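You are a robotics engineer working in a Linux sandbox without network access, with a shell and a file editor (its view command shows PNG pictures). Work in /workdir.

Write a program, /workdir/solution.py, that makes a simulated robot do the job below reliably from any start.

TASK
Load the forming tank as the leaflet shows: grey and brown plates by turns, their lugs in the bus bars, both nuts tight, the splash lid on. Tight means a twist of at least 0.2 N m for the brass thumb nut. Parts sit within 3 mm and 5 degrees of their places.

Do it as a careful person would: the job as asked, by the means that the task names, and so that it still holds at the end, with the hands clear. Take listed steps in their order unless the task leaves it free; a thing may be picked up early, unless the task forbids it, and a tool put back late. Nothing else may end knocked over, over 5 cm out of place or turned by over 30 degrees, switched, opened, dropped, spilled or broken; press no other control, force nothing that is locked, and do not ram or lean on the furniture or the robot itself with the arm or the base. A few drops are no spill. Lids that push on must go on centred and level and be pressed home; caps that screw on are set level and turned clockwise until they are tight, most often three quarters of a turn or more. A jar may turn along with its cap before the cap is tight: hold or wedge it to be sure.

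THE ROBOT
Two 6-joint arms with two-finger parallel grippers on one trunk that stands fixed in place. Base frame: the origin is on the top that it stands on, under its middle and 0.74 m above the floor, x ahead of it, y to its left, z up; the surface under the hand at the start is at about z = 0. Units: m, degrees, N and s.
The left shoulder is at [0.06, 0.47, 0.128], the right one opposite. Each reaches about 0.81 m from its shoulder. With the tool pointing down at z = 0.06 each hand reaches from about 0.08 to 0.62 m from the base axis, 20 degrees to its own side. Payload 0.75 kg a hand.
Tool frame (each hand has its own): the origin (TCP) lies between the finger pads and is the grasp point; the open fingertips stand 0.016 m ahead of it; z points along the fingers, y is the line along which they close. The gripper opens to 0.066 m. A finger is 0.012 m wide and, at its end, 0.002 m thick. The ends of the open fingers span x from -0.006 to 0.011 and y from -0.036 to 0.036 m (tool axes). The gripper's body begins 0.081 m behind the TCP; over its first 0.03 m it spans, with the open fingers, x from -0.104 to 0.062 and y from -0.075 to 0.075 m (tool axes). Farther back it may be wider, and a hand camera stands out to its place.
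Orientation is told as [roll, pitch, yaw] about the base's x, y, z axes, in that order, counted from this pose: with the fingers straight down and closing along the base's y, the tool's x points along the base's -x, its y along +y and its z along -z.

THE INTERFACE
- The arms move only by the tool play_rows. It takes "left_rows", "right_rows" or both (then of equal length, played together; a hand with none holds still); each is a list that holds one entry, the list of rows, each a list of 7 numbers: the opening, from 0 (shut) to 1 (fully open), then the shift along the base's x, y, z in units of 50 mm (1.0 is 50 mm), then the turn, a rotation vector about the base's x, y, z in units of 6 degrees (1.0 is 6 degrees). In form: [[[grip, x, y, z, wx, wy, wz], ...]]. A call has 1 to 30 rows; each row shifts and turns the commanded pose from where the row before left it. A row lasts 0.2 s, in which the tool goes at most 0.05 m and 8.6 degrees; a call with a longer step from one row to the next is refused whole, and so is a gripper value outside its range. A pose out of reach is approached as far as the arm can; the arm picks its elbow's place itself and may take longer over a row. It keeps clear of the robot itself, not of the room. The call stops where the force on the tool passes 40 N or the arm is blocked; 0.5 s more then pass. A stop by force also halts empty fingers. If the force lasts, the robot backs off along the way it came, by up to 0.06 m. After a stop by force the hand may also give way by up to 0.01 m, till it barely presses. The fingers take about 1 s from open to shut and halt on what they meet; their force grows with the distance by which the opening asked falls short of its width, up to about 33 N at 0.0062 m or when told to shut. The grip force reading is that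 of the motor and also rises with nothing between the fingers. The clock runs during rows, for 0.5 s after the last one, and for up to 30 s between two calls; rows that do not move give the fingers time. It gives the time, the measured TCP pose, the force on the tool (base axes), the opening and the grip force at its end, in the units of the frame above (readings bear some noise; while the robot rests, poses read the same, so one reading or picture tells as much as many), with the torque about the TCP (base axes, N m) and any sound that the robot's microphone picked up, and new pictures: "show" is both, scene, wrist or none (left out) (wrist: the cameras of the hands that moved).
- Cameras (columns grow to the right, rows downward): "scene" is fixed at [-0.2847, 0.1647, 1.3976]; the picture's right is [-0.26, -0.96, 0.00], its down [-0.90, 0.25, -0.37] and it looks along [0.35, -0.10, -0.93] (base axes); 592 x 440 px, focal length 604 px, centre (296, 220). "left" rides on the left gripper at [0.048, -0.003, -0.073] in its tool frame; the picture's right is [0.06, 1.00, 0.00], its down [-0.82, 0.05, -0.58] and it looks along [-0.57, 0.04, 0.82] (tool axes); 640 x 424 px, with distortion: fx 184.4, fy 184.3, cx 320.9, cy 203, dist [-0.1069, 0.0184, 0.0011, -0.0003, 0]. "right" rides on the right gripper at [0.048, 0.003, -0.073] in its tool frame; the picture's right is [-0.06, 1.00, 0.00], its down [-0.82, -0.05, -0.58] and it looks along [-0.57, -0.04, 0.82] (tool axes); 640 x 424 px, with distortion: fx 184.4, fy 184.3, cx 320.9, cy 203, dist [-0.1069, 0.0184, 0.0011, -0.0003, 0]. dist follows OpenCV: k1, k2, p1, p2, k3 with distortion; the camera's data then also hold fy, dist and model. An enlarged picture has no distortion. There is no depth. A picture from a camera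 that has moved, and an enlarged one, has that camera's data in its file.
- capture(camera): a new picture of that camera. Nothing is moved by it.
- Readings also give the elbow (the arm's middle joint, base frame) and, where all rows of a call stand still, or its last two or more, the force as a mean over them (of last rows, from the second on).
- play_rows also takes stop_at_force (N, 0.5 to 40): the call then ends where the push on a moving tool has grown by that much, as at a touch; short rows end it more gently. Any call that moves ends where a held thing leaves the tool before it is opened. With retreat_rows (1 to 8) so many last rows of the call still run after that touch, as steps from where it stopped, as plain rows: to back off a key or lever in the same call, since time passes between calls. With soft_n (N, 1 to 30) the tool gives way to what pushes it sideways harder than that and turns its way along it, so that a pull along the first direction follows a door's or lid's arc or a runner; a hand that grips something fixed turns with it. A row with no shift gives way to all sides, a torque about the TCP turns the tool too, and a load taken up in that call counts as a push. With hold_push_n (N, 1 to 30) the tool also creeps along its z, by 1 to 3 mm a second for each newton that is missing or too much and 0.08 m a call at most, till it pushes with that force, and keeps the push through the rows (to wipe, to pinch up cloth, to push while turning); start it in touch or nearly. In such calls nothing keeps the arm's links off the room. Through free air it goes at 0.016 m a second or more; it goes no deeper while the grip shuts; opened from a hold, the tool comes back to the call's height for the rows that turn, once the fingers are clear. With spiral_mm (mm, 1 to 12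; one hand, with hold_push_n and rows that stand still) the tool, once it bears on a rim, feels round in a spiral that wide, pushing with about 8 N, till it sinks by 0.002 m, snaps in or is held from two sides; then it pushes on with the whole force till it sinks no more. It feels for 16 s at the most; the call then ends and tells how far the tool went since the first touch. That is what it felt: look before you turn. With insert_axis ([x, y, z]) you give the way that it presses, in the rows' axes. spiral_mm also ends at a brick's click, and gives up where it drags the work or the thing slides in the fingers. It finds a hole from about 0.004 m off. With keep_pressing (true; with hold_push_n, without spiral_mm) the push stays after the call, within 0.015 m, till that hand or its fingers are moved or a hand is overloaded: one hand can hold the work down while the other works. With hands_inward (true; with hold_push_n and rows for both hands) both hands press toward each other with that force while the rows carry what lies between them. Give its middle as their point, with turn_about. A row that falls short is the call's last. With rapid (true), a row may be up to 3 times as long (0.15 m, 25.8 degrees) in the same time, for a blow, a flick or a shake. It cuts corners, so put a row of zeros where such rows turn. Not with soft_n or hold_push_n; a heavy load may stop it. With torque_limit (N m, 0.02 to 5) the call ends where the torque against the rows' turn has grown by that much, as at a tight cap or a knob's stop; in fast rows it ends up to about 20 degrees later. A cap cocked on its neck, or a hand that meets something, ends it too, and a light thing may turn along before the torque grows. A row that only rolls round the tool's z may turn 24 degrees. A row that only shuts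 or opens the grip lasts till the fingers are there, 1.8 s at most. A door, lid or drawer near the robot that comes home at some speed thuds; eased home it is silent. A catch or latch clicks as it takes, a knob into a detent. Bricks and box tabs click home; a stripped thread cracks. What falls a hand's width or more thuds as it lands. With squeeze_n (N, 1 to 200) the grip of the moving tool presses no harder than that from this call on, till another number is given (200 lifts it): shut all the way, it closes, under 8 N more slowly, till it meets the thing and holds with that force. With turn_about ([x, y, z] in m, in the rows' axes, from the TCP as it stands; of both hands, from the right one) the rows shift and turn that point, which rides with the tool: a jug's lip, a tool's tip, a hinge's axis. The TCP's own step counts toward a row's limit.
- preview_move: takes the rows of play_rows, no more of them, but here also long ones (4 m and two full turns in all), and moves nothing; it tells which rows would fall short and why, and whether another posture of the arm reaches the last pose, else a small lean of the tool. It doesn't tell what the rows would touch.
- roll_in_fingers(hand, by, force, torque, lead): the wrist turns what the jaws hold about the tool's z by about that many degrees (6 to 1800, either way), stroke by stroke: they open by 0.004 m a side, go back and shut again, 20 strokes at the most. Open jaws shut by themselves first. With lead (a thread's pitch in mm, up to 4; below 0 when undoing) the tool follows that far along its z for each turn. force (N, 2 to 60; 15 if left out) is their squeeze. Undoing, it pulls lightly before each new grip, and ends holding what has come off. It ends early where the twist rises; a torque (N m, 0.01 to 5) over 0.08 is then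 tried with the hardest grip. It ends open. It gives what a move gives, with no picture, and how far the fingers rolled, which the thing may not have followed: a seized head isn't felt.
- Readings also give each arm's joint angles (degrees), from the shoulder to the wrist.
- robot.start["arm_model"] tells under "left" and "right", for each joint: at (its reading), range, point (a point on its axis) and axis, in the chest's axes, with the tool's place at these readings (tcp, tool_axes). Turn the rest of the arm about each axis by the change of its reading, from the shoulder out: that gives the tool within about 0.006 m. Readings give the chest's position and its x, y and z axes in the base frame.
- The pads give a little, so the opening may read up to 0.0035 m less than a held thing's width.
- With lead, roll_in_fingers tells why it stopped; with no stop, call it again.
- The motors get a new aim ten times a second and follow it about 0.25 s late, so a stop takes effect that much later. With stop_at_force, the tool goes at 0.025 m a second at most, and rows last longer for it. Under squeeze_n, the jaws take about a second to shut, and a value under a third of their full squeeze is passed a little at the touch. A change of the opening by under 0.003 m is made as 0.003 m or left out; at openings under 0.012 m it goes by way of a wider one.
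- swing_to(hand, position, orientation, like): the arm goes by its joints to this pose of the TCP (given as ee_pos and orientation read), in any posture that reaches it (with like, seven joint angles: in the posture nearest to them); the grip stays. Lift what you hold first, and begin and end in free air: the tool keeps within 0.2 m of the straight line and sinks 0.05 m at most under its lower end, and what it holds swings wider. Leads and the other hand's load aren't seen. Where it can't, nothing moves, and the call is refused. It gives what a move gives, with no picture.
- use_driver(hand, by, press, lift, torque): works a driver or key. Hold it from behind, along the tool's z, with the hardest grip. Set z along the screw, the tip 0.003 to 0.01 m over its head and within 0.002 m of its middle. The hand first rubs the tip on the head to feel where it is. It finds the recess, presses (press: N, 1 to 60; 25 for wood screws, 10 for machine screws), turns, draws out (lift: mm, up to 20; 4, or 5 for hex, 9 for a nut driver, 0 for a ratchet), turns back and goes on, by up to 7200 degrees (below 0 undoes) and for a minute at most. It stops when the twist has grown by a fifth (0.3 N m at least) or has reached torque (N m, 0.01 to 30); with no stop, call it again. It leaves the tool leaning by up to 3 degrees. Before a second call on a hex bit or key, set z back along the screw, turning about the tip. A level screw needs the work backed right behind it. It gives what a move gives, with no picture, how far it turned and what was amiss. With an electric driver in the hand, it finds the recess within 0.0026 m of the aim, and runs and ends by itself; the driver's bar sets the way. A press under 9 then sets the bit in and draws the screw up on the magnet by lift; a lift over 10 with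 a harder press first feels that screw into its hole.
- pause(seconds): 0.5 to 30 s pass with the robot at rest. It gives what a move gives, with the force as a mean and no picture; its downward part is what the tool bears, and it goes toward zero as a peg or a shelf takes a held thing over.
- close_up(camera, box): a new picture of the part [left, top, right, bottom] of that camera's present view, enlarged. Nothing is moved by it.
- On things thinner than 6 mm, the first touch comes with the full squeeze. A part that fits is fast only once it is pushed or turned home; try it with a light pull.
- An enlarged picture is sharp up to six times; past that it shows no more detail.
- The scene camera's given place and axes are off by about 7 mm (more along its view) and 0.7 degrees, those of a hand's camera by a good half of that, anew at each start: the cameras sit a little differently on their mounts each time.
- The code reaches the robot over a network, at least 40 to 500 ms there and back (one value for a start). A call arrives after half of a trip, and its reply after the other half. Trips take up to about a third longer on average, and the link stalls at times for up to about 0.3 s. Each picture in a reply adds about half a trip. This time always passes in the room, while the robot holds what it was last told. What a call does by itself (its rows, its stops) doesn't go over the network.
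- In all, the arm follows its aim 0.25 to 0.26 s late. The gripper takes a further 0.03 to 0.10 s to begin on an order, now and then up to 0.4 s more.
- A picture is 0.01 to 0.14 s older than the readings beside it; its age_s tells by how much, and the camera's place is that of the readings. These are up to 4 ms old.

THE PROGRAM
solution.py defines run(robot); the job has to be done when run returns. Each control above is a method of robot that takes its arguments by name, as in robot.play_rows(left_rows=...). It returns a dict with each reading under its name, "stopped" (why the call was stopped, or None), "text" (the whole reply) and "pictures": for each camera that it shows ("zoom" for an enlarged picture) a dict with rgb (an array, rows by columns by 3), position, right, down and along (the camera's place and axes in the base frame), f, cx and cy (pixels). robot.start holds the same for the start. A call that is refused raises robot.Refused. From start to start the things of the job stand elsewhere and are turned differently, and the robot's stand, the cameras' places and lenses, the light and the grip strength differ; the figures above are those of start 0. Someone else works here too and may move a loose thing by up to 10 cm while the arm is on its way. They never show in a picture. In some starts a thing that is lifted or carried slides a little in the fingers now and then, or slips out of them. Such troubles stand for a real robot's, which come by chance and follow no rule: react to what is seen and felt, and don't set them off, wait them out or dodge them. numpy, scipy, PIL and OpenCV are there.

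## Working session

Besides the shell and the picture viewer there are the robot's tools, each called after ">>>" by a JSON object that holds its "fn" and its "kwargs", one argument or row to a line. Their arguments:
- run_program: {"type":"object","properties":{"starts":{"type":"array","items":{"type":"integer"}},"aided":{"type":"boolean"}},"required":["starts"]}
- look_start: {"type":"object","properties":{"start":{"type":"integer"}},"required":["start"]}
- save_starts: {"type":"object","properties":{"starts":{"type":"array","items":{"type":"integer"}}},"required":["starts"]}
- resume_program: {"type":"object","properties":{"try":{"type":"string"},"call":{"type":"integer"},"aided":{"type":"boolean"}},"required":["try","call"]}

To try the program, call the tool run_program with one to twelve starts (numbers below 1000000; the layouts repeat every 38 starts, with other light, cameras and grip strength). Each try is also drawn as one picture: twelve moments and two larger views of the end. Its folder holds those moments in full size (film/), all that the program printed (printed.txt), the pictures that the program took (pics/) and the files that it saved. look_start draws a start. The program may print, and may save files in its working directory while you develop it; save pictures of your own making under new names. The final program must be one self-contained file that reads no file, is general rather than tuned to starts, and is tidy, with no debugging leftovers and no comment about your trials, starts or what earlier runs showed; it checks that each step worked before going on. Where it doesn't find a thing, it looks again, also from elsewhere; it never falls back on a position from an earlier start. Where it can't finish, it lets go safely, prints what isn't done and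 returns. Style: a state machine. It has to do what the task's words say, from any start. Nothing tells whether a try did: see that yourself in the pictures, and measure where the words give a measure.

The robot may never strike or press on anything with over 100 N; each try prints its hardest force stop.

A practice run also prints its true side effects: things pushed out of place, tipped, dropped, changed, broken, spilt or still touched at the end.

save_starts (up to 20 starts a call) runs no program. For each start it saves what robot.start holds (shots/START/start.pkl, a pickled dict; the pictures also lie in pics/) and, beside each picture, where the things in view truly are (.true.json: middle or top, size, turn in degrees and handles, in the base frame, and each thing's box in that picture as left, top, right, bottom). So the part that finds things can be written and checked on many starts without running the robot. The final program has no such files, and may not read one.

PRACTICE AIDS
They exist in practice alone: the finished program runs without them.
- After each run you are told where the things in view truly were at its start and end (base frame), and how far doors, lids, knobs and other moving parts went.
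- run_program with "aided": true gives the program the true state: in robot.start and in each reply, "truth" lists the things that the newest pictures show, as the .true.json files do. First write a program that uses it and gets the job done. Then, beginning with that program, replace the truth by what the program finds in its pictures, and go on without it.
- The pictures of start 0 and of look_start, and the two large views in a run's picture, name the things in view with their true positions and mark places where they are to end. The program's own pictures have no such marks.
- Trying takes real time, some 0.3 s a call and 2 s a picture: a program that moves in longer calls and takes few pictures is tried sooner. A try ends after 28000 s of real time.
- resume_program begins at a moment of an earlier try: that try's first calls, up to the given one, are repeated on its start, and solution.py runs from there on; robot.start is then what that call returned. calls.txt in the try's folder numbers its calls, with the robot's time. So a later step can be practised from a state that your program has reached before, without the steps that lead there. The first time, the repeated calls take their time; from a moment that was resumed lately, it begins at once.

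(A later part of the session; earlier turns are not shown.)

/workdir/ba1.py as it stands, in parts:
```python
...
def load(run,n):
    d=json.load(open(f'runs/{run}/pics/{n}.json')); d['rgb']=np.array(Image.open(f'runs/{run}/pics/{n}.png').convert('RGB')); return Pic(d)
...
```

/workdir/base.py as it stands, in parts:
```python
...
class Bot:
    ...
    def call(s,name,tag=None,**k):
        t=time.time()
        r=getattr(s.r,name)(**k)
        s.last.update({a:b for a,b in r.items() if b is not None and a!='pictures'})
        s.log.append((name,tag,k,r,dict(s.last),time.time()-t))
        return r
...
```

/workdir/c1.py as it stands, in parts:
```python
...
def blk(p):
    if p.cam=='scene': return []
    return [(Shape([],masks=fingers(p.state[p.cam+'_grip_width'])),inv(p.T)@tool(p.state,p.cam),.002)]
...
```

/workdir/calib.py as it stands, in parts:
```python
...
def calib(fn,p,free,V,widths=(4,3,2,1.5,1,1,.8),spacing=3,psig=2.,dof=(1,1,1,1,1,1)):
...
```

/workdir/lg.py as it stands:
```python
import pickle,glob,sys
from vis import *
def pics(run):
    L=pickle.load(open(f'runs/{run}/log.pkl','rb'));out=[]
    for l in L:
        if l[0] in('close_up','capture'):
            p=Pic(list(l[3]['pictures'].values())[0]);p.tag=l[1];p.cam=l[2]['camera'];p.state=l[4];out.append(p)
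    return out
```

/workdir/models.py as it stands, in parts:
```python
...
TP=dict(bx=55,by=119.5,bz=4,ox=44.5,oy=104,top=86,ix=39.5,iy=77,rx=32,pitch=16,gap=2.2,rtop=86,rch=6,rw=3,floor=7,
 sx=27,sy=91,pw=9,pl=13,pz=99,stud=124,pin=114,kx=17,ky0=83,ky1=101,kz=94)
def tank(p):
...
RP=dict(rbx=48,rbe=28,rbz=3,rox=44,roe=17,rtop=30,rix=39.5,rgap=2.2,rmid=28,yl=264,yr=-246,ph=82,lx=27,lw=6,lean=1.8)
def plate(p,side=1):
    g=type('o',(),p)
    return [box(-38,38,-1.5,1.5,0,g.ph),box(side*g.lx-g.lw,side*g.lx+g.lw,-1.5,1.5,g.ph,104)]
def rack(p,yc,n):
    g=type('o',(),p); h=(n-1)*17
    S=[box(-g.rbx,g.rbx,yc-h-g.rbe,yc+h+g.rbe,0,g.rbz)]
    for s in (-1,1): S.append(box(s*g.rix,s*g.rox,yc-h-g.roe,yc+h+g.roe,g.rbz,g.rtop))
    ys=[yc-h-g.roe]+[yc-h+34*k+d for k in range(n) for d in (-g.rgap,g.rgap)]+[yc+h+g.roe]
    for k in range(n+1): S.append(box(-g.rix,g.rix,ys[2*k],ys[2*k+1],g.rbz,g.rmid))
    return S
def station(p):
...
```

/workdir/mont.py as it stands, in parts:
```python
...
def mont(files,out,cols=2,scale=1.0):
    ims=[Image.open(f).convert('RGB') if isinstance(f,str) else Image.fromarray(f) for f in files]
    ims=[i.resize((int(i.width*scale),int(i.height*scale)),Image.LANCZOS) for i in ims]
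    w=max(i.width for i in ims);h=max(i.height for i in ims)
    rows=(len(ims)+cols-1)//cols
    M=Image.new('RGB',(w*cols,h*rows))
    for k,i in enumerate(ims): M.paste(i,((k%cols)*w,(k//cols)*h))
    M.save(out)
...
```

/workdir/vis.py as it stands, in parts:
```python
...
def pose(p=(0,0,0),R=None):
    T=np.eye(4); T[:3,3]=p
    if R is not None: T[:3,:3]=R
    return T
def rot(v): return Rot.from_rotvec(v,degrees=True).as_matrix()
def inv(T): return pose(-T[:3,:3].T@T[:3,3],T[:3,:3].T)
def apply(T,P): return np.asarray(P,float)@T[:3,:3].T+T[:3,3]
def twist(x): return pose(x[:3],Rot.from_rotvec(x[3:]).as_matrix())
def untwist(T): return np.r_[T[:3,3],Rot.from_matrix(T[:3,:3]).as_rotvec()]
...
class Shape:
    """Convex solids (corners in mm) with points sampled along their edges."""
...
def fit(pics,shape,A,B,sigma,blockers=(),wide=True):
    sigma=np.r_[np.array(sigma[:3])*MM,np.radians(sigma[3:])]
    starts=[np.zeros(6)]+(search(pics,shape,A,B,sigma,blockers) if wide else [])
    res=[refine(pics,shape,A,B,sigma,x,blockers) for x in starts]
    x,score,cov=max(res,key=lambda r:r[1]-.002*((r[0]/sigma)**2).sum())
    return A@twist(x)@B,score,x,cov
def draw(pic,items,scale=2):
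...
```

View /workdir/v/a.png

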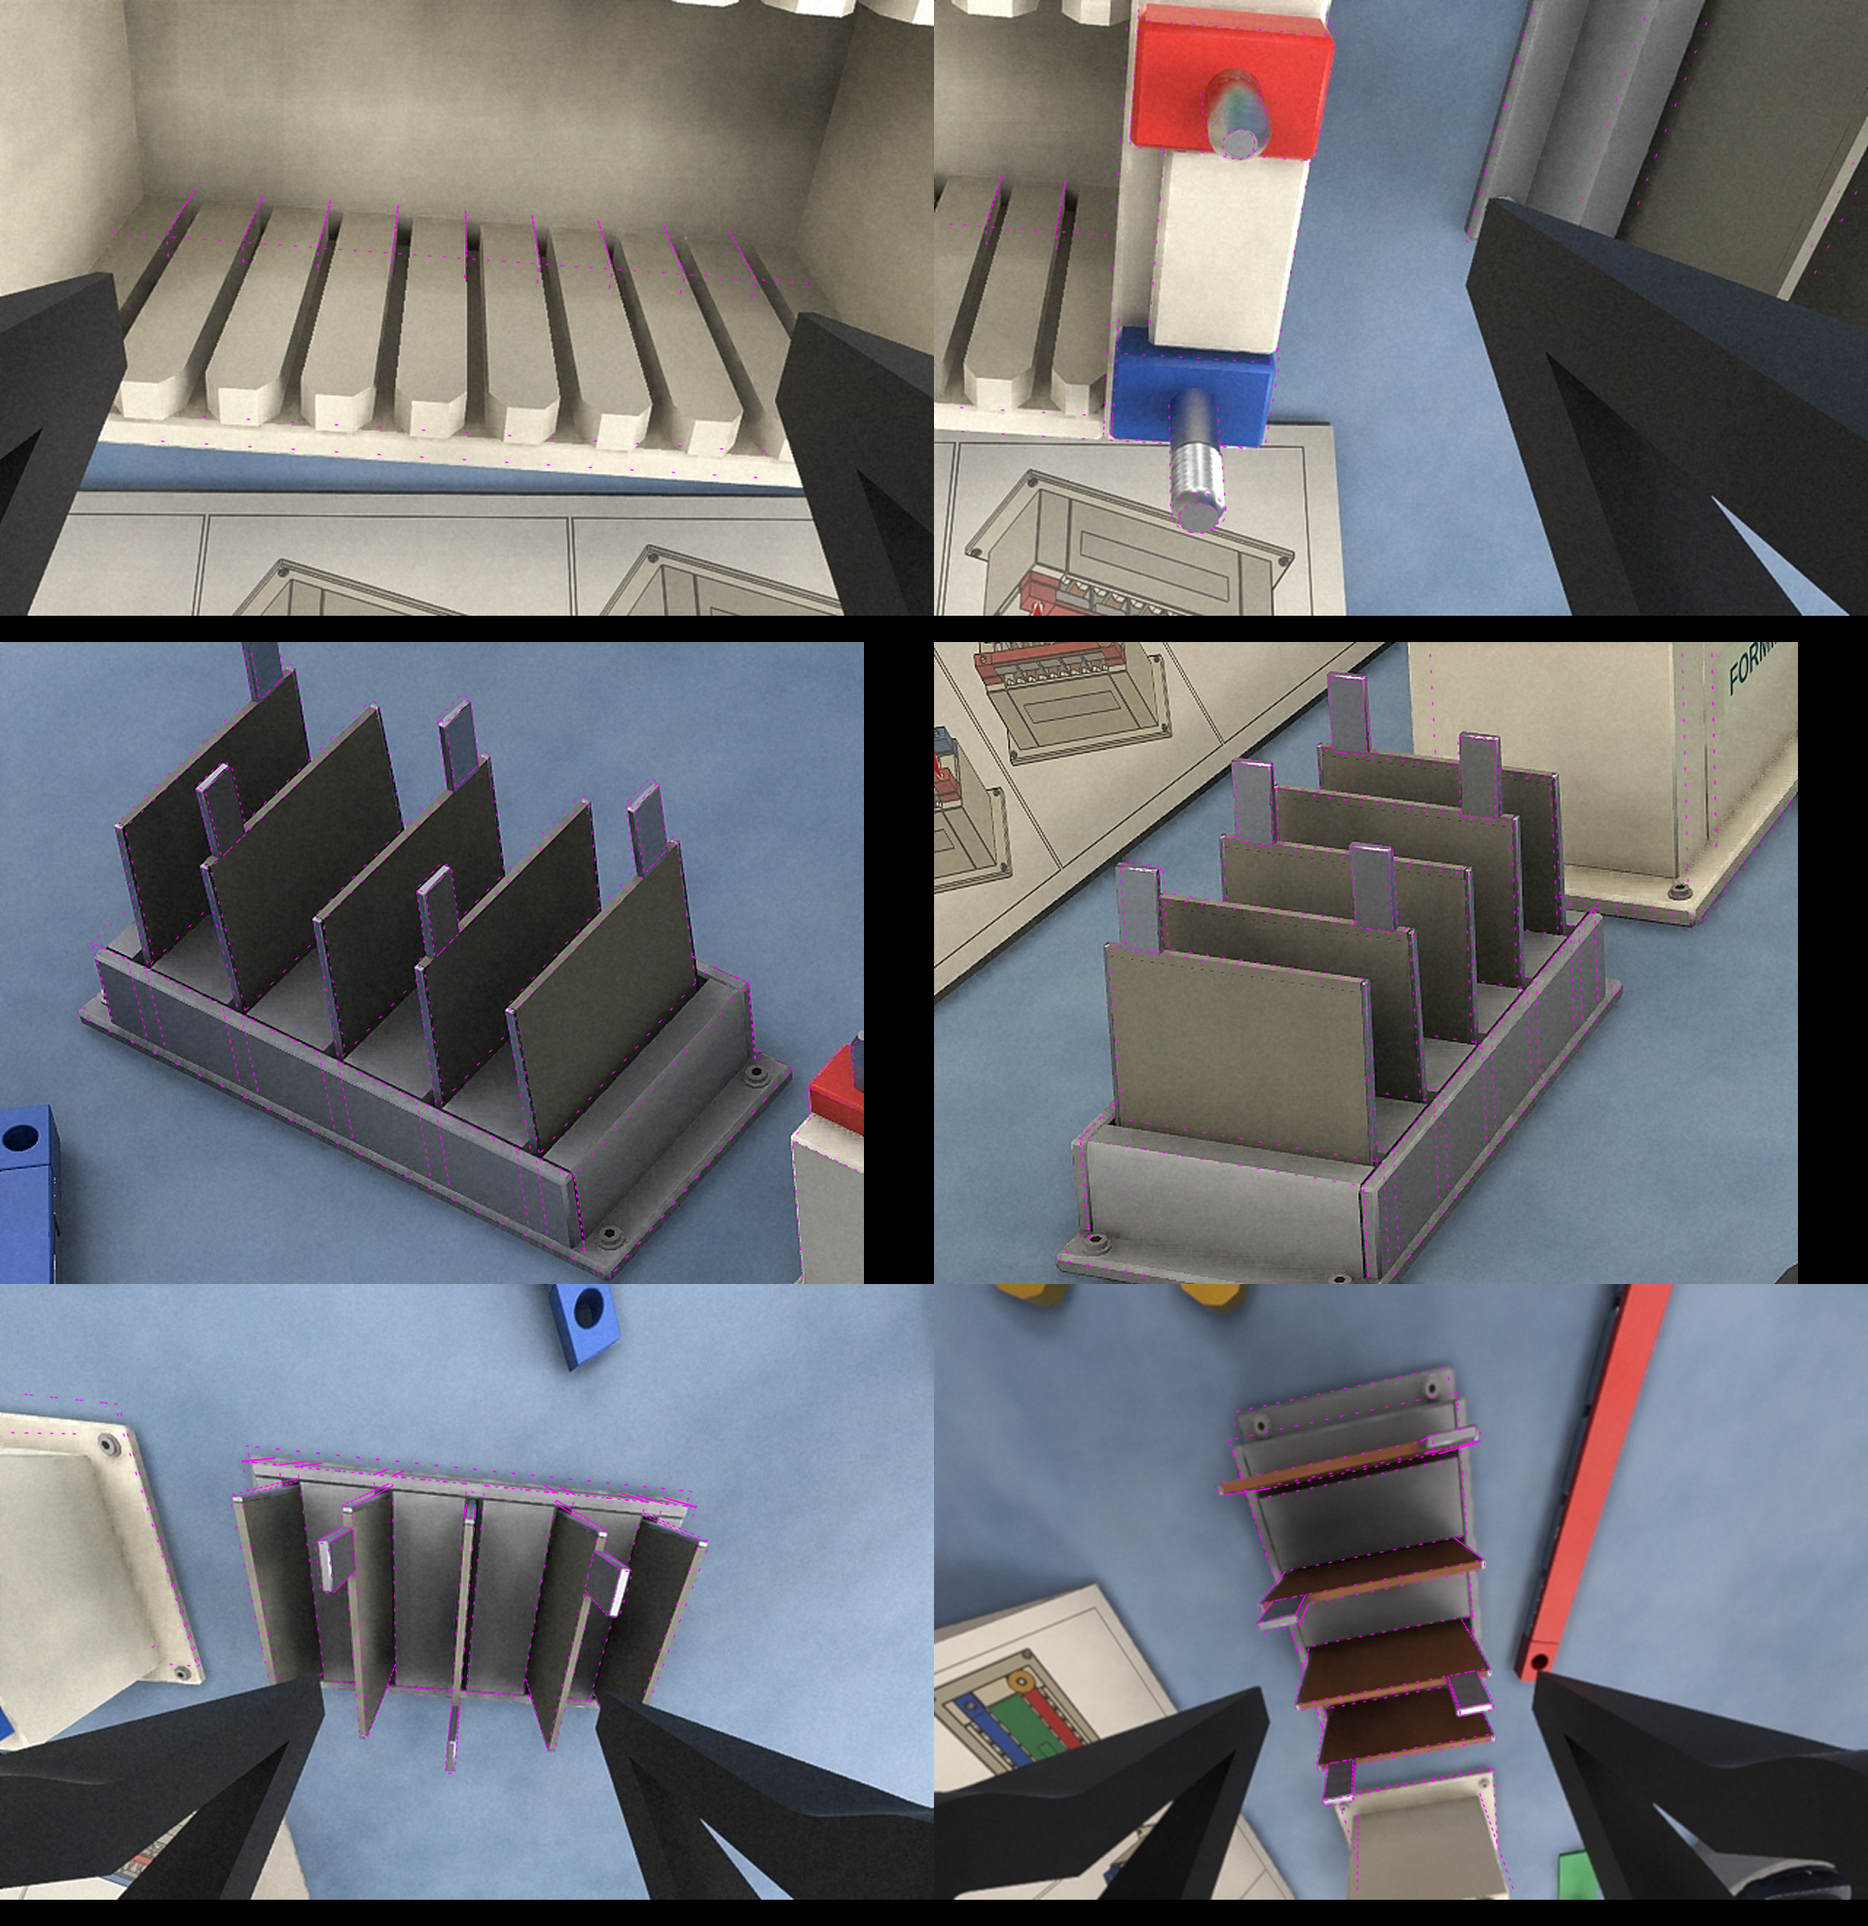

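```bash
cd /workdir; sed -i 's/RP=dict(.*/RP=dict(rbx=46,rbe=27,rbz=3,rox=43,roe=16,ktop=33,rix=39,rgap=2.5,rmid=32,yl=256,yr=-254,ph=79.5,lx=27,lw=6,lean=1.8)/; s/g.rbz,g.rtop/g.rbz,g.ktop/' models.py; cat > c2.py <<'E'
from calib import *
V=pickle.load(open('tankviews.pkl','rb')); p=dict(TP)
p=calib(tank,p,[k for k in p if k not in('bz','sy','floor')],V,widths=(4,3,3,2,2,1.5,1,1))
p={**p,**RP,'dy':0}
P=pics('007_start2'); S=Shape(station(p))
for k,r in enumerate(('006_start8','006_start21','006_start26','006_start6')):
    V[10+k]=(pics(r)[1:4],V[10+k][1],[])
for i,j in ((0,2),(1,1),(2,0),(15,7),(16,6),(17,5)):
    q=P[i];T0=V[j][1]@inv(inv(V[j][0][0].T)@pose([.255,-.0165,0]))
    T,sc,x,cov=fit([q],S,np.eye(4),T0@inv(q.T)@pose([.255,-.0165,0]),[5,5,5,1.5,1.5,1.5],blk(q)); print(i,sc,x[:3]*1e3,np.degrees(x[3:])); V.append(([q],T,blk(q)))
p=calib(station,p,list(RP),V,widths=(6,5,4,3))
p=calib(station,p,[k for k in p if k!='floor'],V,widths=(3,3,2,2,1.5,1,1,.8,.8))
pickle.dump((p,V),open('st.pkl','wb')); S=Shape(station(p))
mont([draw(V[v][0][k],[(S,V[v][1],V[v][2])],1.5) for v,k in ((2,2),(3,2),(11,0),(14,0))],'v/a.png',2,1)
E
python3 c2.py
```

```text
score 0.7277057962251363
bx=56.34, by=120.11, bz=4.00, ox=44.96, oy=103.70, top=88.71, ix=39.77, iy=76.07, rx=31.99, pitch=16.01, gap=1.82, rtop=89.74, rch=4.82, rw=3.26, floor=7.00, sx=27.07, sy=91.00, pw=8.86, pl=12.98, pz=99.79, stud=127.75, pin=117.97, kx=18.14, ky0=82.54, ky1=103.96, kz=97.01
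0 0.5829160357410152 [ 6.11 -3.53 -0.71] [ 0.53 -0.72 -0.48]
1 0.5889788595923601 [-4.63 -6.08 -1.15] [-0.49  0.1  -0.08]
2 0.5661826939075407 [-7.12  5.61  4.88] [1.27 0.91 0.24]
15 0.5501770098397591 [ 1.57 -4.25 -0.  ] [-0.64 -0.63 -0.49]
16 0.5613884743158308 [3.46 1.84 2.74] [ 1.28 -0.13 -0.61]
17 0.513983844126503 [-2.46  5.49  5.16] [1.5  0.76 0.66]
score 0.5280377039687913
bx=56.34, by=120.11, bz=4.00, ox=44.96, oy=103.70, top=88.71, ix=39.77, iy=76.07, rx=31.99, pitch=16.01, gap=1.82, rtop=89.74, rch=4.82, rw=3.26, floor=7.00, sx=27.07, sy=91.00, pw=8.86, pl=12.98, pz=99.79, stud=127.75, pin=117.97, kx=18.14, ky0=82.54, ky1=103.96, kz=97.01, rbx=46.43, rbe=27.01, rbz=-2.21, rox=43.30, roe=14.69, ktop=28.05, rix=42.85, rgap=2.39, rmid=27.83, yl=260.91, yr=-252.78, ph=74.99, lx=27.58, lw=5.88, lean=1.67, dy=0.00
score 0.5798165654116666
bx=55.78, by=120.19, bz=10.05, ox=44.48, oy=102.20, top=93.93, ix=39.35, iy=75.03, rx=31.60, pitch=15.82, gap=1.78, rtop=94.64, rch=4.79, rw=3.21, floor=7.00, sx=26.83, sy=89.99, pw=8.76, pl=12.77, pz=104.72, stud=132.01, pin=122.48, kx=18.56, ky0=81.64, ky1=102.83, kz=101.32, rbx=45.73, rbe=25.11, rbz=3.27, rox=42.09, roe=14.07, ktop=33.82, rix=42.04, rgap=3.19, rmid=33.74, yl=257.90, yr=-249.32, ph=80.06, lx=26.79, lw=5.72, lean=1.48, dy=0.09
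```

View /workdir/v/a.png

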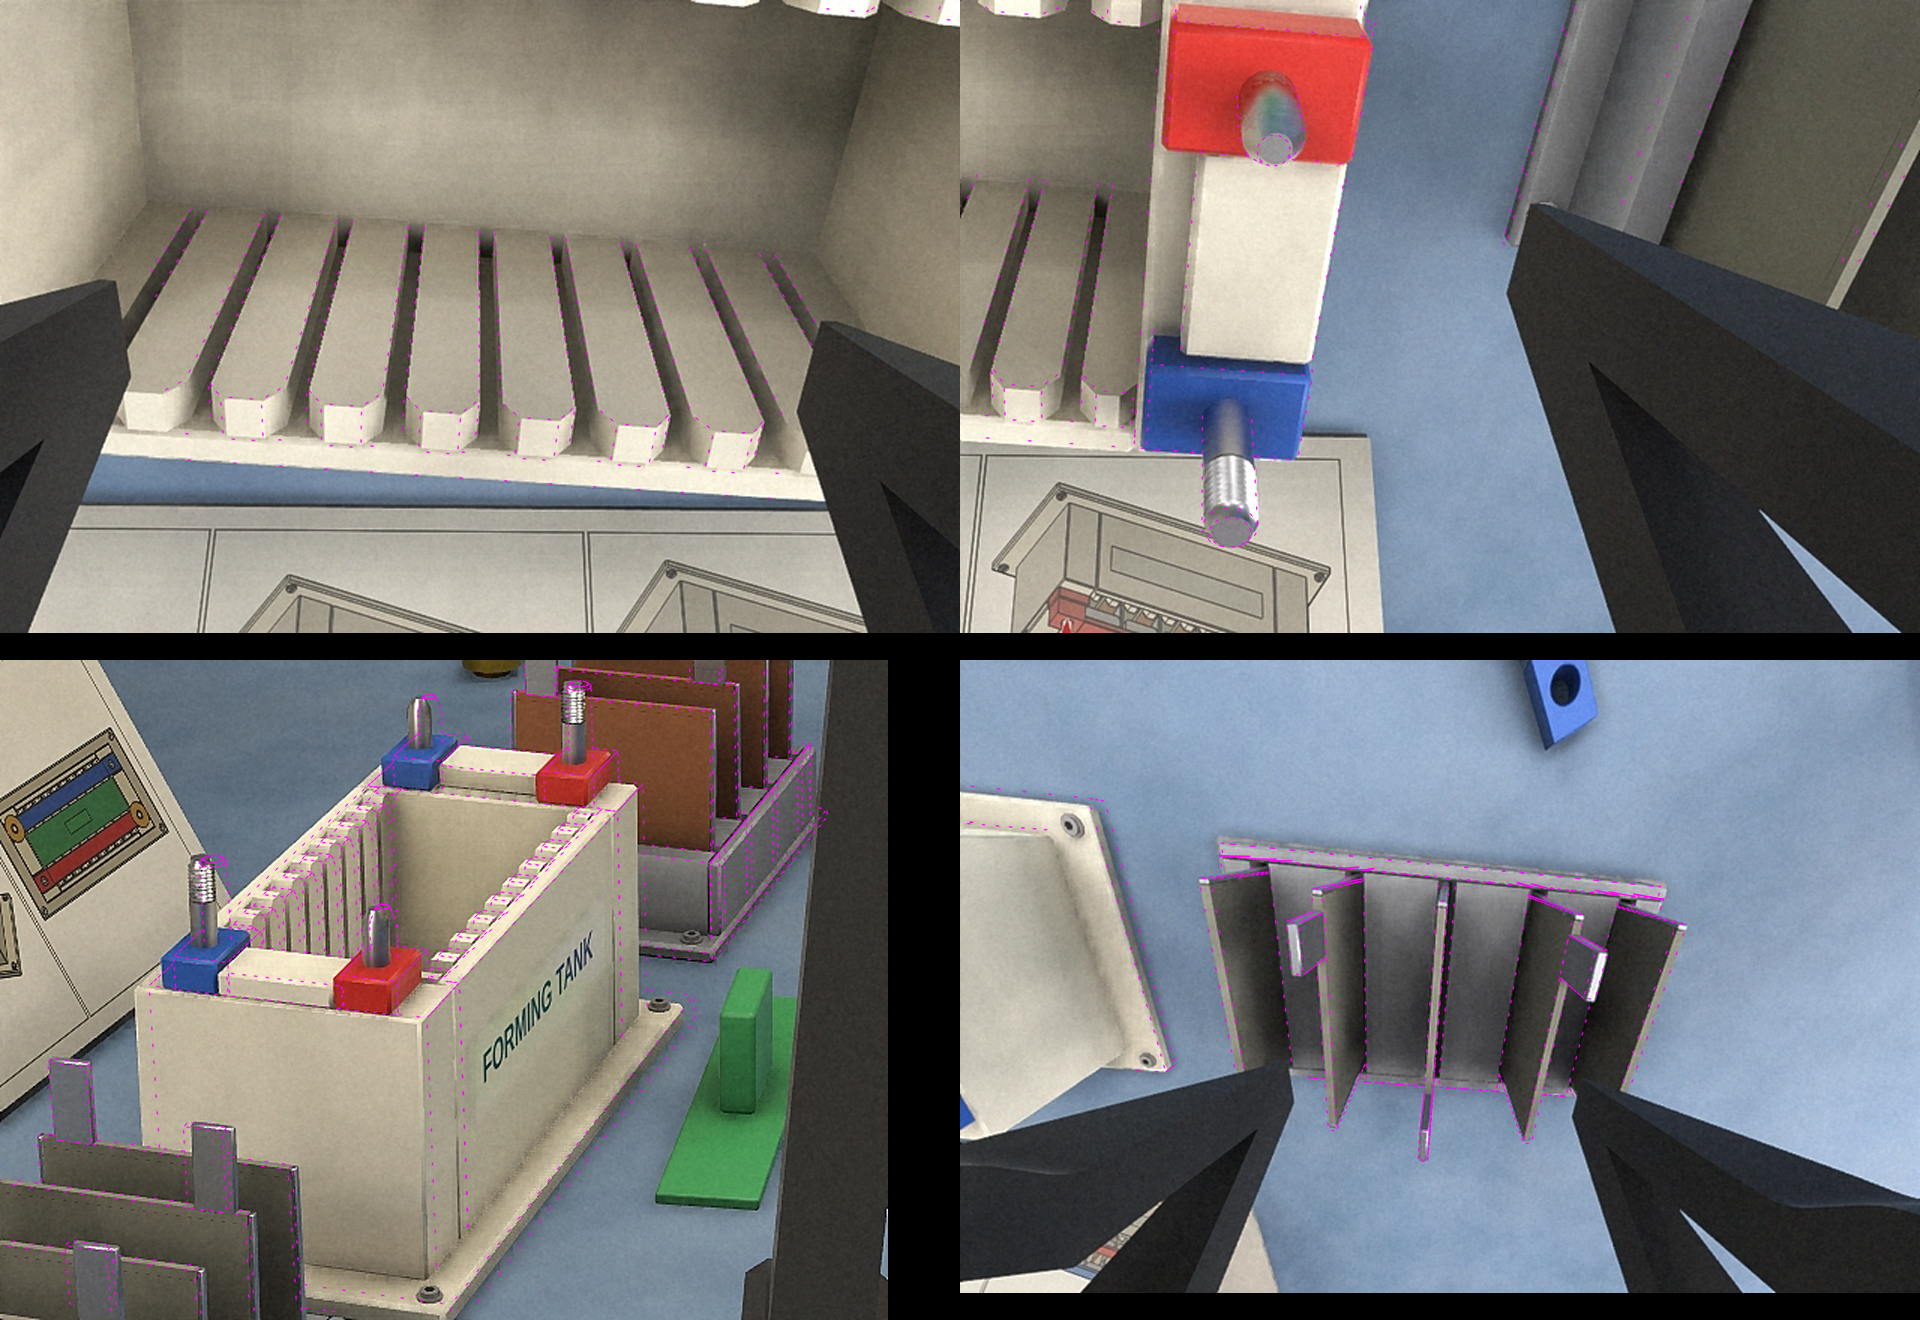

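```bash
cd /workdir; cat > c3.py <<'E'
from calib import *
TP.update(bx=56.2,by=120, bz=4.00, ox=45, oy=103.8, top=88.8, ix=39.8, iy=76, rx=32, pitch=16, gap=1.85, rtop=89.8, rch=4.9, rw=3.25, floor=7.00, sx=27, sy=91.00, pw=8.9, pl=13, pz=99.8, stud=127.8, pin=118, kx=18.1, ky0=82.5, ky1=104, kz=97)
RP.update(rbx=46,rbe=25.5,rbz=3.5,rox=42.5,roe=14,ktop=34,rix=38.8,rgap=2.6,rmid=33.5,yl=0,yr=0,ph=80,lx=27,lw=5.8,lean=1.5,dy=0)
def rk(p,n):
    leans={5:[-1,1,-1,-1,1],4:[-1,1,-1,-1]}[n];S=rack(p,0,n)
    for k in range(n):
        for V in plate(p,1 if k%2==0 else -1): S.append(V@rot([-leans[k]*p['lean'],0,0]).T+[0,(n-1)*17-34*k+leans[k]*p['dy'],6])
    return S
if __name__=='__main__':
  _,V0=pickle.load(open('st.pkl','rb')); ST=Shape(tank(TP))
  runs=('006_start8','006_start21','006_start26','006_start6')
  TT=[fit([V0[10+k][0][0]],ST,V0[10+k][1],np.eye(4),[5,5,5,.5,.5,.5])[0] for k in range(4)]
  for n,y,k,ids in ((5,.258,1,(14,15,16)),(4,-.25,2,(17,18,19))):
    p=dict(RP);S=Shape(rk(p,n));V=[]
    for i in [10,11,12,13,*ids]:
        ps=[V0[i][0][k if i<14 else 0]]
        T,sc,x,_=fit(ps,S,V0[i][1]@pose([0,y,0]),np.eye(4),[4,4,4,1,1,1] if i>13 else [4,4,4,.3,.3,.3],V0[i][2]);V.append((ps,T,V0[i][2]));print(round(sc,2),end=' ')
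    p=calib(lambda p:rk(p,n),p,[a for a in p if a not in('yl','yr','rix')],V,widths=(2,2,1.5,1,1,.8))
    for j in range(4):
        T=fit(V[j][0],Shape(rk(p,n)),V[j][1],np.eye(4),[4,4,4,.5,.5,.5],wide=False)[0]
        D=inv(TT[j])@T; print(untwist(D)*[1e3,1e3,1e3,57,57,57], 'ray',apply(inv(TT[j]),[0,0,0]))
  # joint: tank + racks in scene views
  def st(p): return tank(TP)+[V+[p['xl'],p['Yl'],p['zl']] for V in rk(q,5)]+[V+[p['xr'],p['Yr'],p['zr']] for V in rk(q,4)]
  q=p; V=[(V0[10+k][0],TT[k],[]) for k in range(4)]
  p=dict(xl=0,xr=0,zl=0,zr=0,Yl=258,Yr=-252)
  calib(st,p,list(p),V,widths=(10,8,6,4,3,2,1.5,1,1),psig=5)
E
python3 c3.py
```

```text
0.68 0.63 0.63 0.62 0.64 0.68 0.64 score 0.7251172763477918
rbx=44.97, rbe=25.99, rbz=3.73, rox=43.50, roe=14.06, ktop=31.49, rix=38.80, rgap=3.35, rmid=33.37, yl=0.00, yr=0.00, ph=80.10, lx=27.15, lw=5.59, lean=1.48, dy=0.10
[ -3.59 261.9   -4.43   0.19   0.04   0.1 ] ray [-0.62 -0.34  0.89]
[ -4.13 258.06  -3.51  -0.11   0.21  -0.13] ray [-0.45  1.16  0.58]
[ -5.53 260.42  -1.3   -0.04  -0.26  -0.05] ray [-0.69  0.44  0.69]
[ -3.4  259.79  -3.77  -0.11  -0.69   0.01] ray [-0.34  0.08  1.09]
0.61 0.53 0.65 0.58 0.62 0.64 0.62 score 0.6755113651892924
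rbx=45.21, rbe=25.84, rbz=3.53, rox=41.53, roe=13.81, ktop=34.81, rix=38.80, rgap=3.36, rmid=33.76, yl=0.00, yr=0.00, ph=80.07, lx=27.13, lw=5.62, lean=1.49, dy=0.10
[  -5.53 -250.56   -0.63   -0.01   -0.54   -0.04] ray [-0.62 -0.34  0.89]
[  -2.98 -258.27   -5.58    0.02    0.18    0.13] ray [-0.45  1.16  0.58]
[  -2.76 -252.67   -4.55   -0.13   -0.06   -0.12] ray [-0.69  0.44  0.69]
[  -3.44 -250.74   -3.59   -0.08   -0.83   -0.17] ray [-0.34  0.08  1.09]
score 0.7198954120138008
xl=-4.84, xr=-4.89, zl=-2.32, zr=-2.59, Yl=260.28, Yr=-250.48
```

```bash
cd /workdir
cat > kin.py <<'E'
from vis import *
R0=np.diag([-1.,1,-1])
def ori(r,p,y): return Rot.from_euler('xyz',[r,p,y],degrees=True).as_matrix()@R0
def Rz(a): c,s=np.cos(a),np.sin(a); return np.array([[c,-s,0],[s,c,0],[0,0,1]])
def Ry(a): c,s=np.cos(a),np.sin(a); return np.array([[c,0,s],[0,1,0],[-s,0,c]])
def fk(h,q):
    s=1 if h=='left' else -1; q=np.radians(q)
    R=Rz(-s*q[0])@Ry(q[1]); p=np.array([.06,s*.47,.128])+R@[.0595,0,.3]
    R=R@Ry(q[2]); p=p+R@[0,0,.3]; R=R@Rz(-s*q[3])@Ry(q[4])@Rz(-s*q[5])
    return pose(p+R@[0,0,.2],R)
def ik(h,T):
    s=1 if h=='left' else -1
    w=T[:3,3]-.2*T[:3,2]-[.06,s*.47,.128]; a=np.arctan2(w[1],w[0]); r=np.hypot(*w[:2]); D=np.linalg.norm(w)
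    L1=np.hypot(.0595,.3); b=np.arctan2(.0595,.3)
    e=np.arccos(np.clip((D*D-L1*L1-.09)/(.6*L1),-1,1))
    q1=np.arctan2(r,w[2])-np.arctan2(.3*np.sin(e),L1+.3*np.cos(e))-b; q2=e+b
    M=(Rz(a)@Ry(q1+q2)).T@T[:3,:3]
    q4=np.arccos(np.clip(M[2,2],-1,1)); q3=np.arctan2(M[1,2],M[0,2]); q5=np.arctan2(M[2,1],-M[2,0])
    return np.degrees([-s*a,q1,q2,-s*q3,q4,-s*q5])
def tool(st,h): return pose(st[h+'_ee_pos'],ori(*st[h+'_orientation']))
E
cat > k2.py <<'E'
from kin import *; import pickle
np.set_printoptions(precision=2,suppress=True,linewidth=200)
st=pickle.load(open('runs/007_start2/start.pkl','rb'));L=pickle.load(open('runs/007_start2/log.pkl','rb'))
C={h:tool(st,h) for h in('left','right')};Q={h:ik(h,C[h]) for h in C};QC=dict(Q)
for l in L:
    if l[0]!='play_rows':continue
    h='left' if 'left_rows' in l[2] else 'right'
    for r in l[2][h+'_rows'][0]:
        C[h]=pose(C[h][:3,3]+np.array(r[1:4])*.05,rot(np.array(r[4:])*6)@C[h][:3,:3])
    T=tool(l[4],h);q=ik(h,T);qc=ik(h,C[h])
    if h=='left': print(h[0],'dq',np.round(qc-QC[h],1),'lag',qc-q,(C[h][:3,3]-T[:3,3])*1e3,'reach' in l[3]['text'])
    Q[h]=q;QC[h]=qc
E
python3 k2.py
cat > k3.py <<'E'
from kin import *; import pickle
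from c3 import *
from scipy.optimize import least_squares
_,V=pickle.load(open('st.pkl','rb'));ST=Shape(tank(TP));RP.update(lean=1.5)
D={'left':[],'right':[]}
for k,(ps,T,bl) in enumerate(V):
    p=ps[0]
    if p.cam=='scene':continue
    if k<10: T=fit([p],ST,T,np.eye(4),[3,3,3,1,1,1],bl)[0]@inv(pose([.26,-.02,.0022]))
    else:
        n,y=(5,.26) if k<17 else (4,-.25)
        T=fit([p],Shape(rk(RP,n)),T@pose([-.003,y-.002,0]),np.eye(4),[4,4,4,1,1,1],bl)[0]@inv(pose([.255,-.02+y,0]))
    Tr=tool(p.state,p.cam); D[p.cam].append((ik(p.cam,Tr),inv(Tr)@p.T,inv(T)))
pickle.dump(D,open('arm.pkl','wb'))
for h in D:
  for name,m in (('offs+mount',[1]*12+[0]*9),('+sag',[1]*15+[0]*6),('+base',[1]*21)):
    m=np.array(m)
    def res(x,full=False):
        x=x*m;r=[]
        for q,M,Tc in D[h]:
            g=np.zeros(6);a=np.radians([q[1],q[1]+q[2],q[1]+q[2]+q[4]]); g[1]=x[12]*np.sin(a[0]+.2)+x[13]*np.sin(a[1]);g[2]=x[14]*np.sin(a[1])
            T=twist(x[15:]*np.r_[[1e-3]*3,[.01745]*3])@fk(h,q+x[:6]+g)@M@twist(x[6:12]*np.r_[[1e-3]*3,[.01745]*3])
            r.append(np.r_[(T[:3,3]-Tc[:3,3])*1e3,Rot.from_matrix(T[:3,:3]@Tc[:3,:3].T).as_rotvec(degrees=True)*3])
        return np.array(r) if full else np.r_[np.ravel(r),x/np.r_[[3]*6,[4]*3,[.5]*3,[1]*3,[3]*3,[.5]*3]*.5]
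    o=least_squares(res,np.zeros(21),loss='soft_l1');r=res(o.x,True)/[1,1,1,3,3,3];print(h,name,o.x*m,'\n  rms',r.std(0))
  print(r)
E
python3 k3.py
```

```text
l dq [50.3 -7.6  6.8  0.1  0.1 50.5] lag [ 0.4   0.09  0.    0.4  -0.41  0.45] [-1.6 -3.5 -0.5] False
l dq [ -0.3   2.5  20.7   0.4 -23.5  -0.3] lag [-0.21  0.78  0.49  0.91 -1.07 -0.36] [-0.4 -2.5 -6.6] False
l dq [-0.6  0.7  0.5  0.5 -0.6 -0.7] lag [-0.54  0.83  0.25  1.   -0.65 -0.64] [ 0.5 -1.3 -5.6] False
l dq [  0.6  -0.2  -2.   -1.3   2.9 -89. ] lag [ 0.24  0.37 -0.69 -0.55  0.01 -0.02] [ 2.7 -2.3  1.5] False
l dq [-0.1 -0.8 -0.6 -0.1  0.1 -0.7] lag [ 0.13 -0.37 -0.67 -0.62 -0.11 -0.02] [ 3.3 -1.7  5.4] False
l dq [ -1.3  -0.4  -0.4   1.7   0.4 -89.6] lag [ 0.52 -0.49  0.25 -0.73 -1.43  0.26] [ 2.1 -2.7  1.2] False
l dq [ 1.6 -0.5  1.3 -2.  -1.8  1.9] lag [ 0.77 -0.9   1.38 -1.17 -2.14  1.04] [ 0.1 -0.4 -2.2] False
l dq [ 17.   36.1 -51.5  -0.8  15.8  17.1] lag [ 0.38 -0.45  0.4  -1.05 -1.41  0.55] [ 1.6 -2.8  1.9] False
l dq [-0.3  0.5 -1.6  0.5  0.9 -0.1] lag [ 0.08 -0.83  0.95 -0.48 -1.69  0.25] [ 1.7 -1.5  2.2] False
l dq [ 1.   6.1 -8.4 -0.5  4.2 88.9] lag [ 0.24  0.41 -1.08 -0.38  0.31  0.29] [ 0.2 -2.7  2. ] False
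l dq [-0.3 -0.6  1.1  1.2 -1.3 -0.2] lag [-0.05 -0.17 -0.26 -0.16  0.05  0.04] [ 1.1 -0.1  2.9] False
l dq [  0.8   6.9 -11.3  -0.    4.9  90.8] lag [-0.15  0.05 -0.41  0.75 -0.43 -0.15] [-0.1 -2.9  1.6] False
l dq [-0.2 -0.5  1.1  1.1 -1.6 -0.2] lag [-0.36 -0.41  0.41  1.11 -0.87 -0.11] [ 0.1 -1.7  1.7] False
l dq [ -1.9 -21.5  35.4   0.4 -13.9  -1.9] lag [-0.34 -1.78  1.03  1.13 -0.84 -0.36] [-2.1  1.6  8.6] False
l dq [ 0.1 -1.5  0.8  0.  -0.1  0.1] lag [-0.27 -1.75  0.7   0.82 -0.56 -0.36] [-1.5  1.6 10. ] False
l dq [ 17.7   1.5   0.1 -26.1  -3.6  21.1] lag [-0.29  0.01 -0.28  0.26 -0.65  0.3 ] [ 1.6 -2.7  1.1] False
l dq [-0.3  1.9 -1.1 -0.   0.2  0.7] lag [-0.56 -0.18 -0.1   0.45 -0.88 -0.08] [ 3.1 -2.1  1.4] False
l dq [ -0.6 -39.1  43.   26.   -1.3 -62.5] lag [-0.48  0.03  0.31  0.42  0.02 -0.94] [ 0.5  1.5 -1.7] False
l dq [ 1.  -0.3  0.9 -0.6 -0.1  0.1] lag [-0.55 -0.09  0.47  0.32 -0.2  -0.79] [ 1.1  1.6 -2. ] False
l dq [ -0.1   9.4  14.6  -0.  -24.2  -0. ] lag [-0.6   1.51 -0.01  0.34 -1.2  -0.67] [ 1.8 -2.3 -6.4] False
l dq [-0.   1.4 -0.4 -0.1 -0.9  0.3] lag [-1.08  1.66 -0.55  0.57 -0.66 -1.59] [ 3.4 -3.6 -4.8] False
l dq [ -0.5  -9.5 -14.7   0.1  24.4  -0.7] lag [-0.47 -0.   -0.63  0.56  0.14 -0.47] [ 0.4 -2.4  3.2] False
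l dq [ 0.6 -1.3 -0.5  0.1  0.8  0.9] lag [ 0.05 -0.33 -0.22  0.56 -0.39 -0.13] [-1.9 -2.3  2.6] False
l dq [-34.7   6.8 -21.3  -0.4  14.   23.2] lag [-0.4  -0.02  0.21  0.55 -0.53 -0.24] [ 0.8 -0.8 -1. ] False
l dq [-0.9  0.6  0.1  0.4  0.1 -0.7] lag [-0.37  0.28  0.51  0.61 -0.42 -0.6 ] [ 0.1 -0.5 -4.1] False
l dq [ 16.7  33.9 -33.   -0.1   0.  -73.7] lag [ 0.11  0.28 -0.57 -0.23 -0.14 -0.28] [ 1.1 -2.5  0.7] False
l dq [ 0.3 -0.1 -0.4 -0.7 -0.4  0.2] lag [ 0.22  0.02 -0.32 -0.43 -0.44 -0.17] [ 0.8 -2.5  1.5] False
l dq [0. 0. 0. 0. 0. 0.] lag [ 0.14 -0.04 -0.19 -0.33 -0.25 -0.25] [ 0.6 -1.3  1.3] False
l dq [-1.  -3.7  5.5 -0.2 -1.  89. ] lag [-0.45 -1.2   0.27  0.79 -0.48 -0.13] [0.4 1.  7.8] False
l dq [-0.7 -1.7  1.3  1.3 -1.3  0. ] lag [-0.47 -1.03  0.17  1.02 -0.76 -0.24] [ 0.4 -0.6  7.1] False
left offs+mount [-0.05  0.01 -0.03 -0.04 -0.07  1.34  0.97 -0.29 -3.46 -0.03  0.41  0.22  0.    0.    0.    0.    0.    0.    0.    0.    0.  ] 
  rms [0.34 0.38 0.38 0.13 0.12 0.07]
left +sag [-0.05  0.14  0.07 -0.04 -0.07  1.34  0.97 -0.26 -3.51 -0.03  0.41  0.22 -0.01 -0.12 -0.1   0.    0.    0.    0.    0.    0.  ] 
  rms [0.34 0.38 0.38 0.13 0.12 0.07]
left +base [ 0.07  0.05  0.05 -0.22 -0.06  1.48  0.95 -0.25 -3.49 -0.03  0.43  0.23  0.12 -0.03 -0.01 -0.01 -0.55  1.57 -0.19  0.12 -0.01] 
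  rms [0.31 0.36 0.25 0.13 0.11 0.06]
[[ 0.28  0.28  0.04 -0.1   0.13  0.01]
 [ 0.02 -0.45 -0.04  0.06  0.09 -0.05]
 [-0.39  0.09  0.1  -0.06  0.02 -0.02]
 [ 0.13  0.15 -0.03 -0.05  0.   -0.04]
 [ 0.08 -0.01 -0.26 -0.04 -0.07  0.04]
 [-0.54  0.03 -0.21  0.04 -0.23 -0.05]
 [ 0.49 -0.69  0.6   0.29  0.11 -0.04]
 [-0.1   0.52 -0.18 -0.15 -0.07  0.13]]
right offs+mount [-1.61 -0.27  0.3   2.79  0.77  3.8   0.93  0.53 -6.41 -0.24 -0.06  0.06  0.    0.    0.    0.    0.    0.    0.    0.    0.  ] 
  rms [2.08 0.65 0.54 0.26 0.57 0.05]
right +sag [-1.61 -0.07  0.2   2.79  0.76  3.8   0.92  0.58 -6.51 -0.25 -0.06  0.06 -0.06 -0.16  0.1   0.    0.    0.    0.    0.    0.  ] 
  rms [2.05 0.67 0.56 0.26 0.56 0.05]
right +base [-1.1   0.71  0.72  2.67  0.45  4.68  1.34  0.19 -5.82 -0.19 -0.15  0.    0.01 -0.07 -0.37  2.16 -2.58  7.8   0.75 -0.25  0.39] 
  rms [1.12 0.32 0.42 0.19 0.55 0.04]
[[ 1.27 -0.47 -0.37  0.06  0.27  0.04]
 [ 0.18 -0.23 -0.07  0.07  0.09  0.06]
 [-0.36 -0.16 -0.08  0.03 -0.09  0.02]
 [-0.32 -0.12  0.43  0.04 -0.18  0.02]
 [-0.03  0.06 -0.52  0.37  0.11  0.  ]
 [ 2.43  0.1   0.62 -0.1   1.14  0.06]
 [-0.51  0.3  -0.52 -0.18 -0.49 -0.06]
 [-1.45  0.64  0.38 -0.31 -0.87 -0.05]]
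```

```bash
cd /workdir; cat > solution.py <<'E'
import sys; sys.path.insert(0,'/workdir')
from kin import *; from base import Bot; import pickle
np.set_printoptions(precision=2,suppress=True,linewidth=200)
def run(robot):
    b=Bot(robot); b.show=lambda *a,**k:None
    h='right'; C=[tool(robot.start,h)]; rec=[]
    def play(Ts,tag,hold=0,**k):
        rows=[]
        for T in Ts:
            rows.append([1.,*((T[:3,3]-C[0][:3,3])/.05),*(Rot.from_matrix(T[:3,:3]@C[0][:3,:3].T).as_rotvec(degrees=True)/6)]);C[0]=T
        rows+=[[1.,0,0,0,0,0,0]]*hold
        r=b.call('play_rows',**{h+'_rows':[[list(map(float,x)) for x in rows]]},**k)
        rec.append((tag,ik(h,C[0]),ik(h,tool(r,h)),r[h+'_joint angles'],r[h+'_wrist_force'],r[h+'_moment'],r['t']))
    def line(T,n,tag):
        A=C[0];w=Rot.from_matrix(T[:3,:3]@A[:3,:3].T).as_rotvec(degrees=True)
        play([pose(A[:3,3]+(T[:3,3]-A[:3,3])*t,rot(w*t)@A[:3,:3]) for t in np.arange(1,n+1)/n],tag)
    def jt(d,n,tag,hold=0):
        q=ik(h,C[0]);play([fk(h,q+np.array(d)*t) for t in np.arange(1,n+1)/n],tag,hold)
    line(pose([.26,-.02,.22],ori(0,0,0)),14,'go')
    e=np.array([1,1,-1,1,1,1.])
    for s,n in ((1,8),(-1,14),(1,14)):
        for i in range(n): jt(e*s*.2,1,'step%d'%s)
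    for i in range(3): jt(e*0,10,'wait')
    for n in (1,3,10):
        for s in (-1,1): jt(e*s*3,n,'big%d_%d'%(s,n)); jt(e*0,3,'wait')
    line(pose([.26,-.25,.22],ori(0,0,0)),10,'go')
    for s in (1,-1,1,-1): jt(e*s*3,4,'big%d'%s)
    line(pose([.28,0,.22],ori(0,-40,0)),10,'go')
    for s in (1,-1,1,-1): jt(e*s*3,4,'big%d'%s)
    pickle.dump(rec,open('rec.pkl','wb'))
E
```

```text
(no output)
```

>>> {"fn": "run_program", "kwargs": {
  "starts": [2],
  "aided": true
}}

```text
start 2: the program ran to its end; ended at 71 s after 62 calls; force stops 0; side effects: none; picture: runs/008_start2/film.png
truly, at the start (base frame, m): small negative plate middle [0.255, 0.306, 0.058], turned -90.0 degrees; small negative plate middle [0.255, 0.275, 0.058], turned 90.0 degrees; small negative plate middle [0.255, 0.238, 0.058], turned -90.0 degrees; small negative plate middle [0.255, 0.204, 0.058], turned 90.0 degrees; small negative plate middle [0.255, 0.173, 0.058], turned -90.0 degrees; small positive plate middle [0.255, -0.221, 0.058], turned -90.0 degrees; small positive plate middle [0.255, -0.252, 0.058], turned 90.0 degrees; small positive plate middle [0.255, -0.289, 0.058], turned -90.0 degrees; small positive plate middle [0.255, -0.323, 0.058], turned 90.0 degrees; red bus bar middle [0.152, -0.306, 0.008], turned -105.0 degrees; blue bus bar middle [0.082, 0.225, 0.008], turned 32.0 degrees; splash lid middle [0.135, 0.041, 0.02], turned -88.0 degrees; brass thumb nut middle [0.354, -0.4, 0.008], turned 47.0 degrees; brass thumb nut middle [0.291, -0.388, 0.008], turned 4.0 degrees; tank leaflet middle [0.474, -0.081, 0.133], turned -86.0 degrees
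truly, at the end (base frame, m): small negative plate middle [0.255, 0.306, 0.058], turned -90.0 degrees; small negative plate middle [0.255, 0.275, 0.058], turned 90.0 degrees; small negative plate middle [0.255, 0.238, 0.058], turned -90.0 degrees; small negative plate middle [0.255, 0.204, 0.058], turned 90.0 degrees; small negative plate middle [0.255, 0.173, 0.058], turned -90.0 degrees; small positive plate middle [0.255, -0.221, 0.058], turned -90.0 degrees; small positive plate middle [0.255, -0.252, 0.058], turned 90.0 degrees; small positive plate middle [0.255, -0.289, 0.058], turned -90.0 degrees; small positive plate middle [0.255, -0.323, 0.058], turned 90.0 degrees; red bus bar middle [0.152, -0.306, 0.008], turned -105.0 degrees; blue bus bar middle [0.082, 0.225, 0.008], turned 32.0 degrees; splash lid middle [0.135, 0.041, 0.02], turned -88.0 degrees; brass thumb nut middle [0.354, -0.4, 0.008], turned 47.0 degrees; tank leaflet middle [0.474, -0.081, 0.133], turned -86.0 degrees
```

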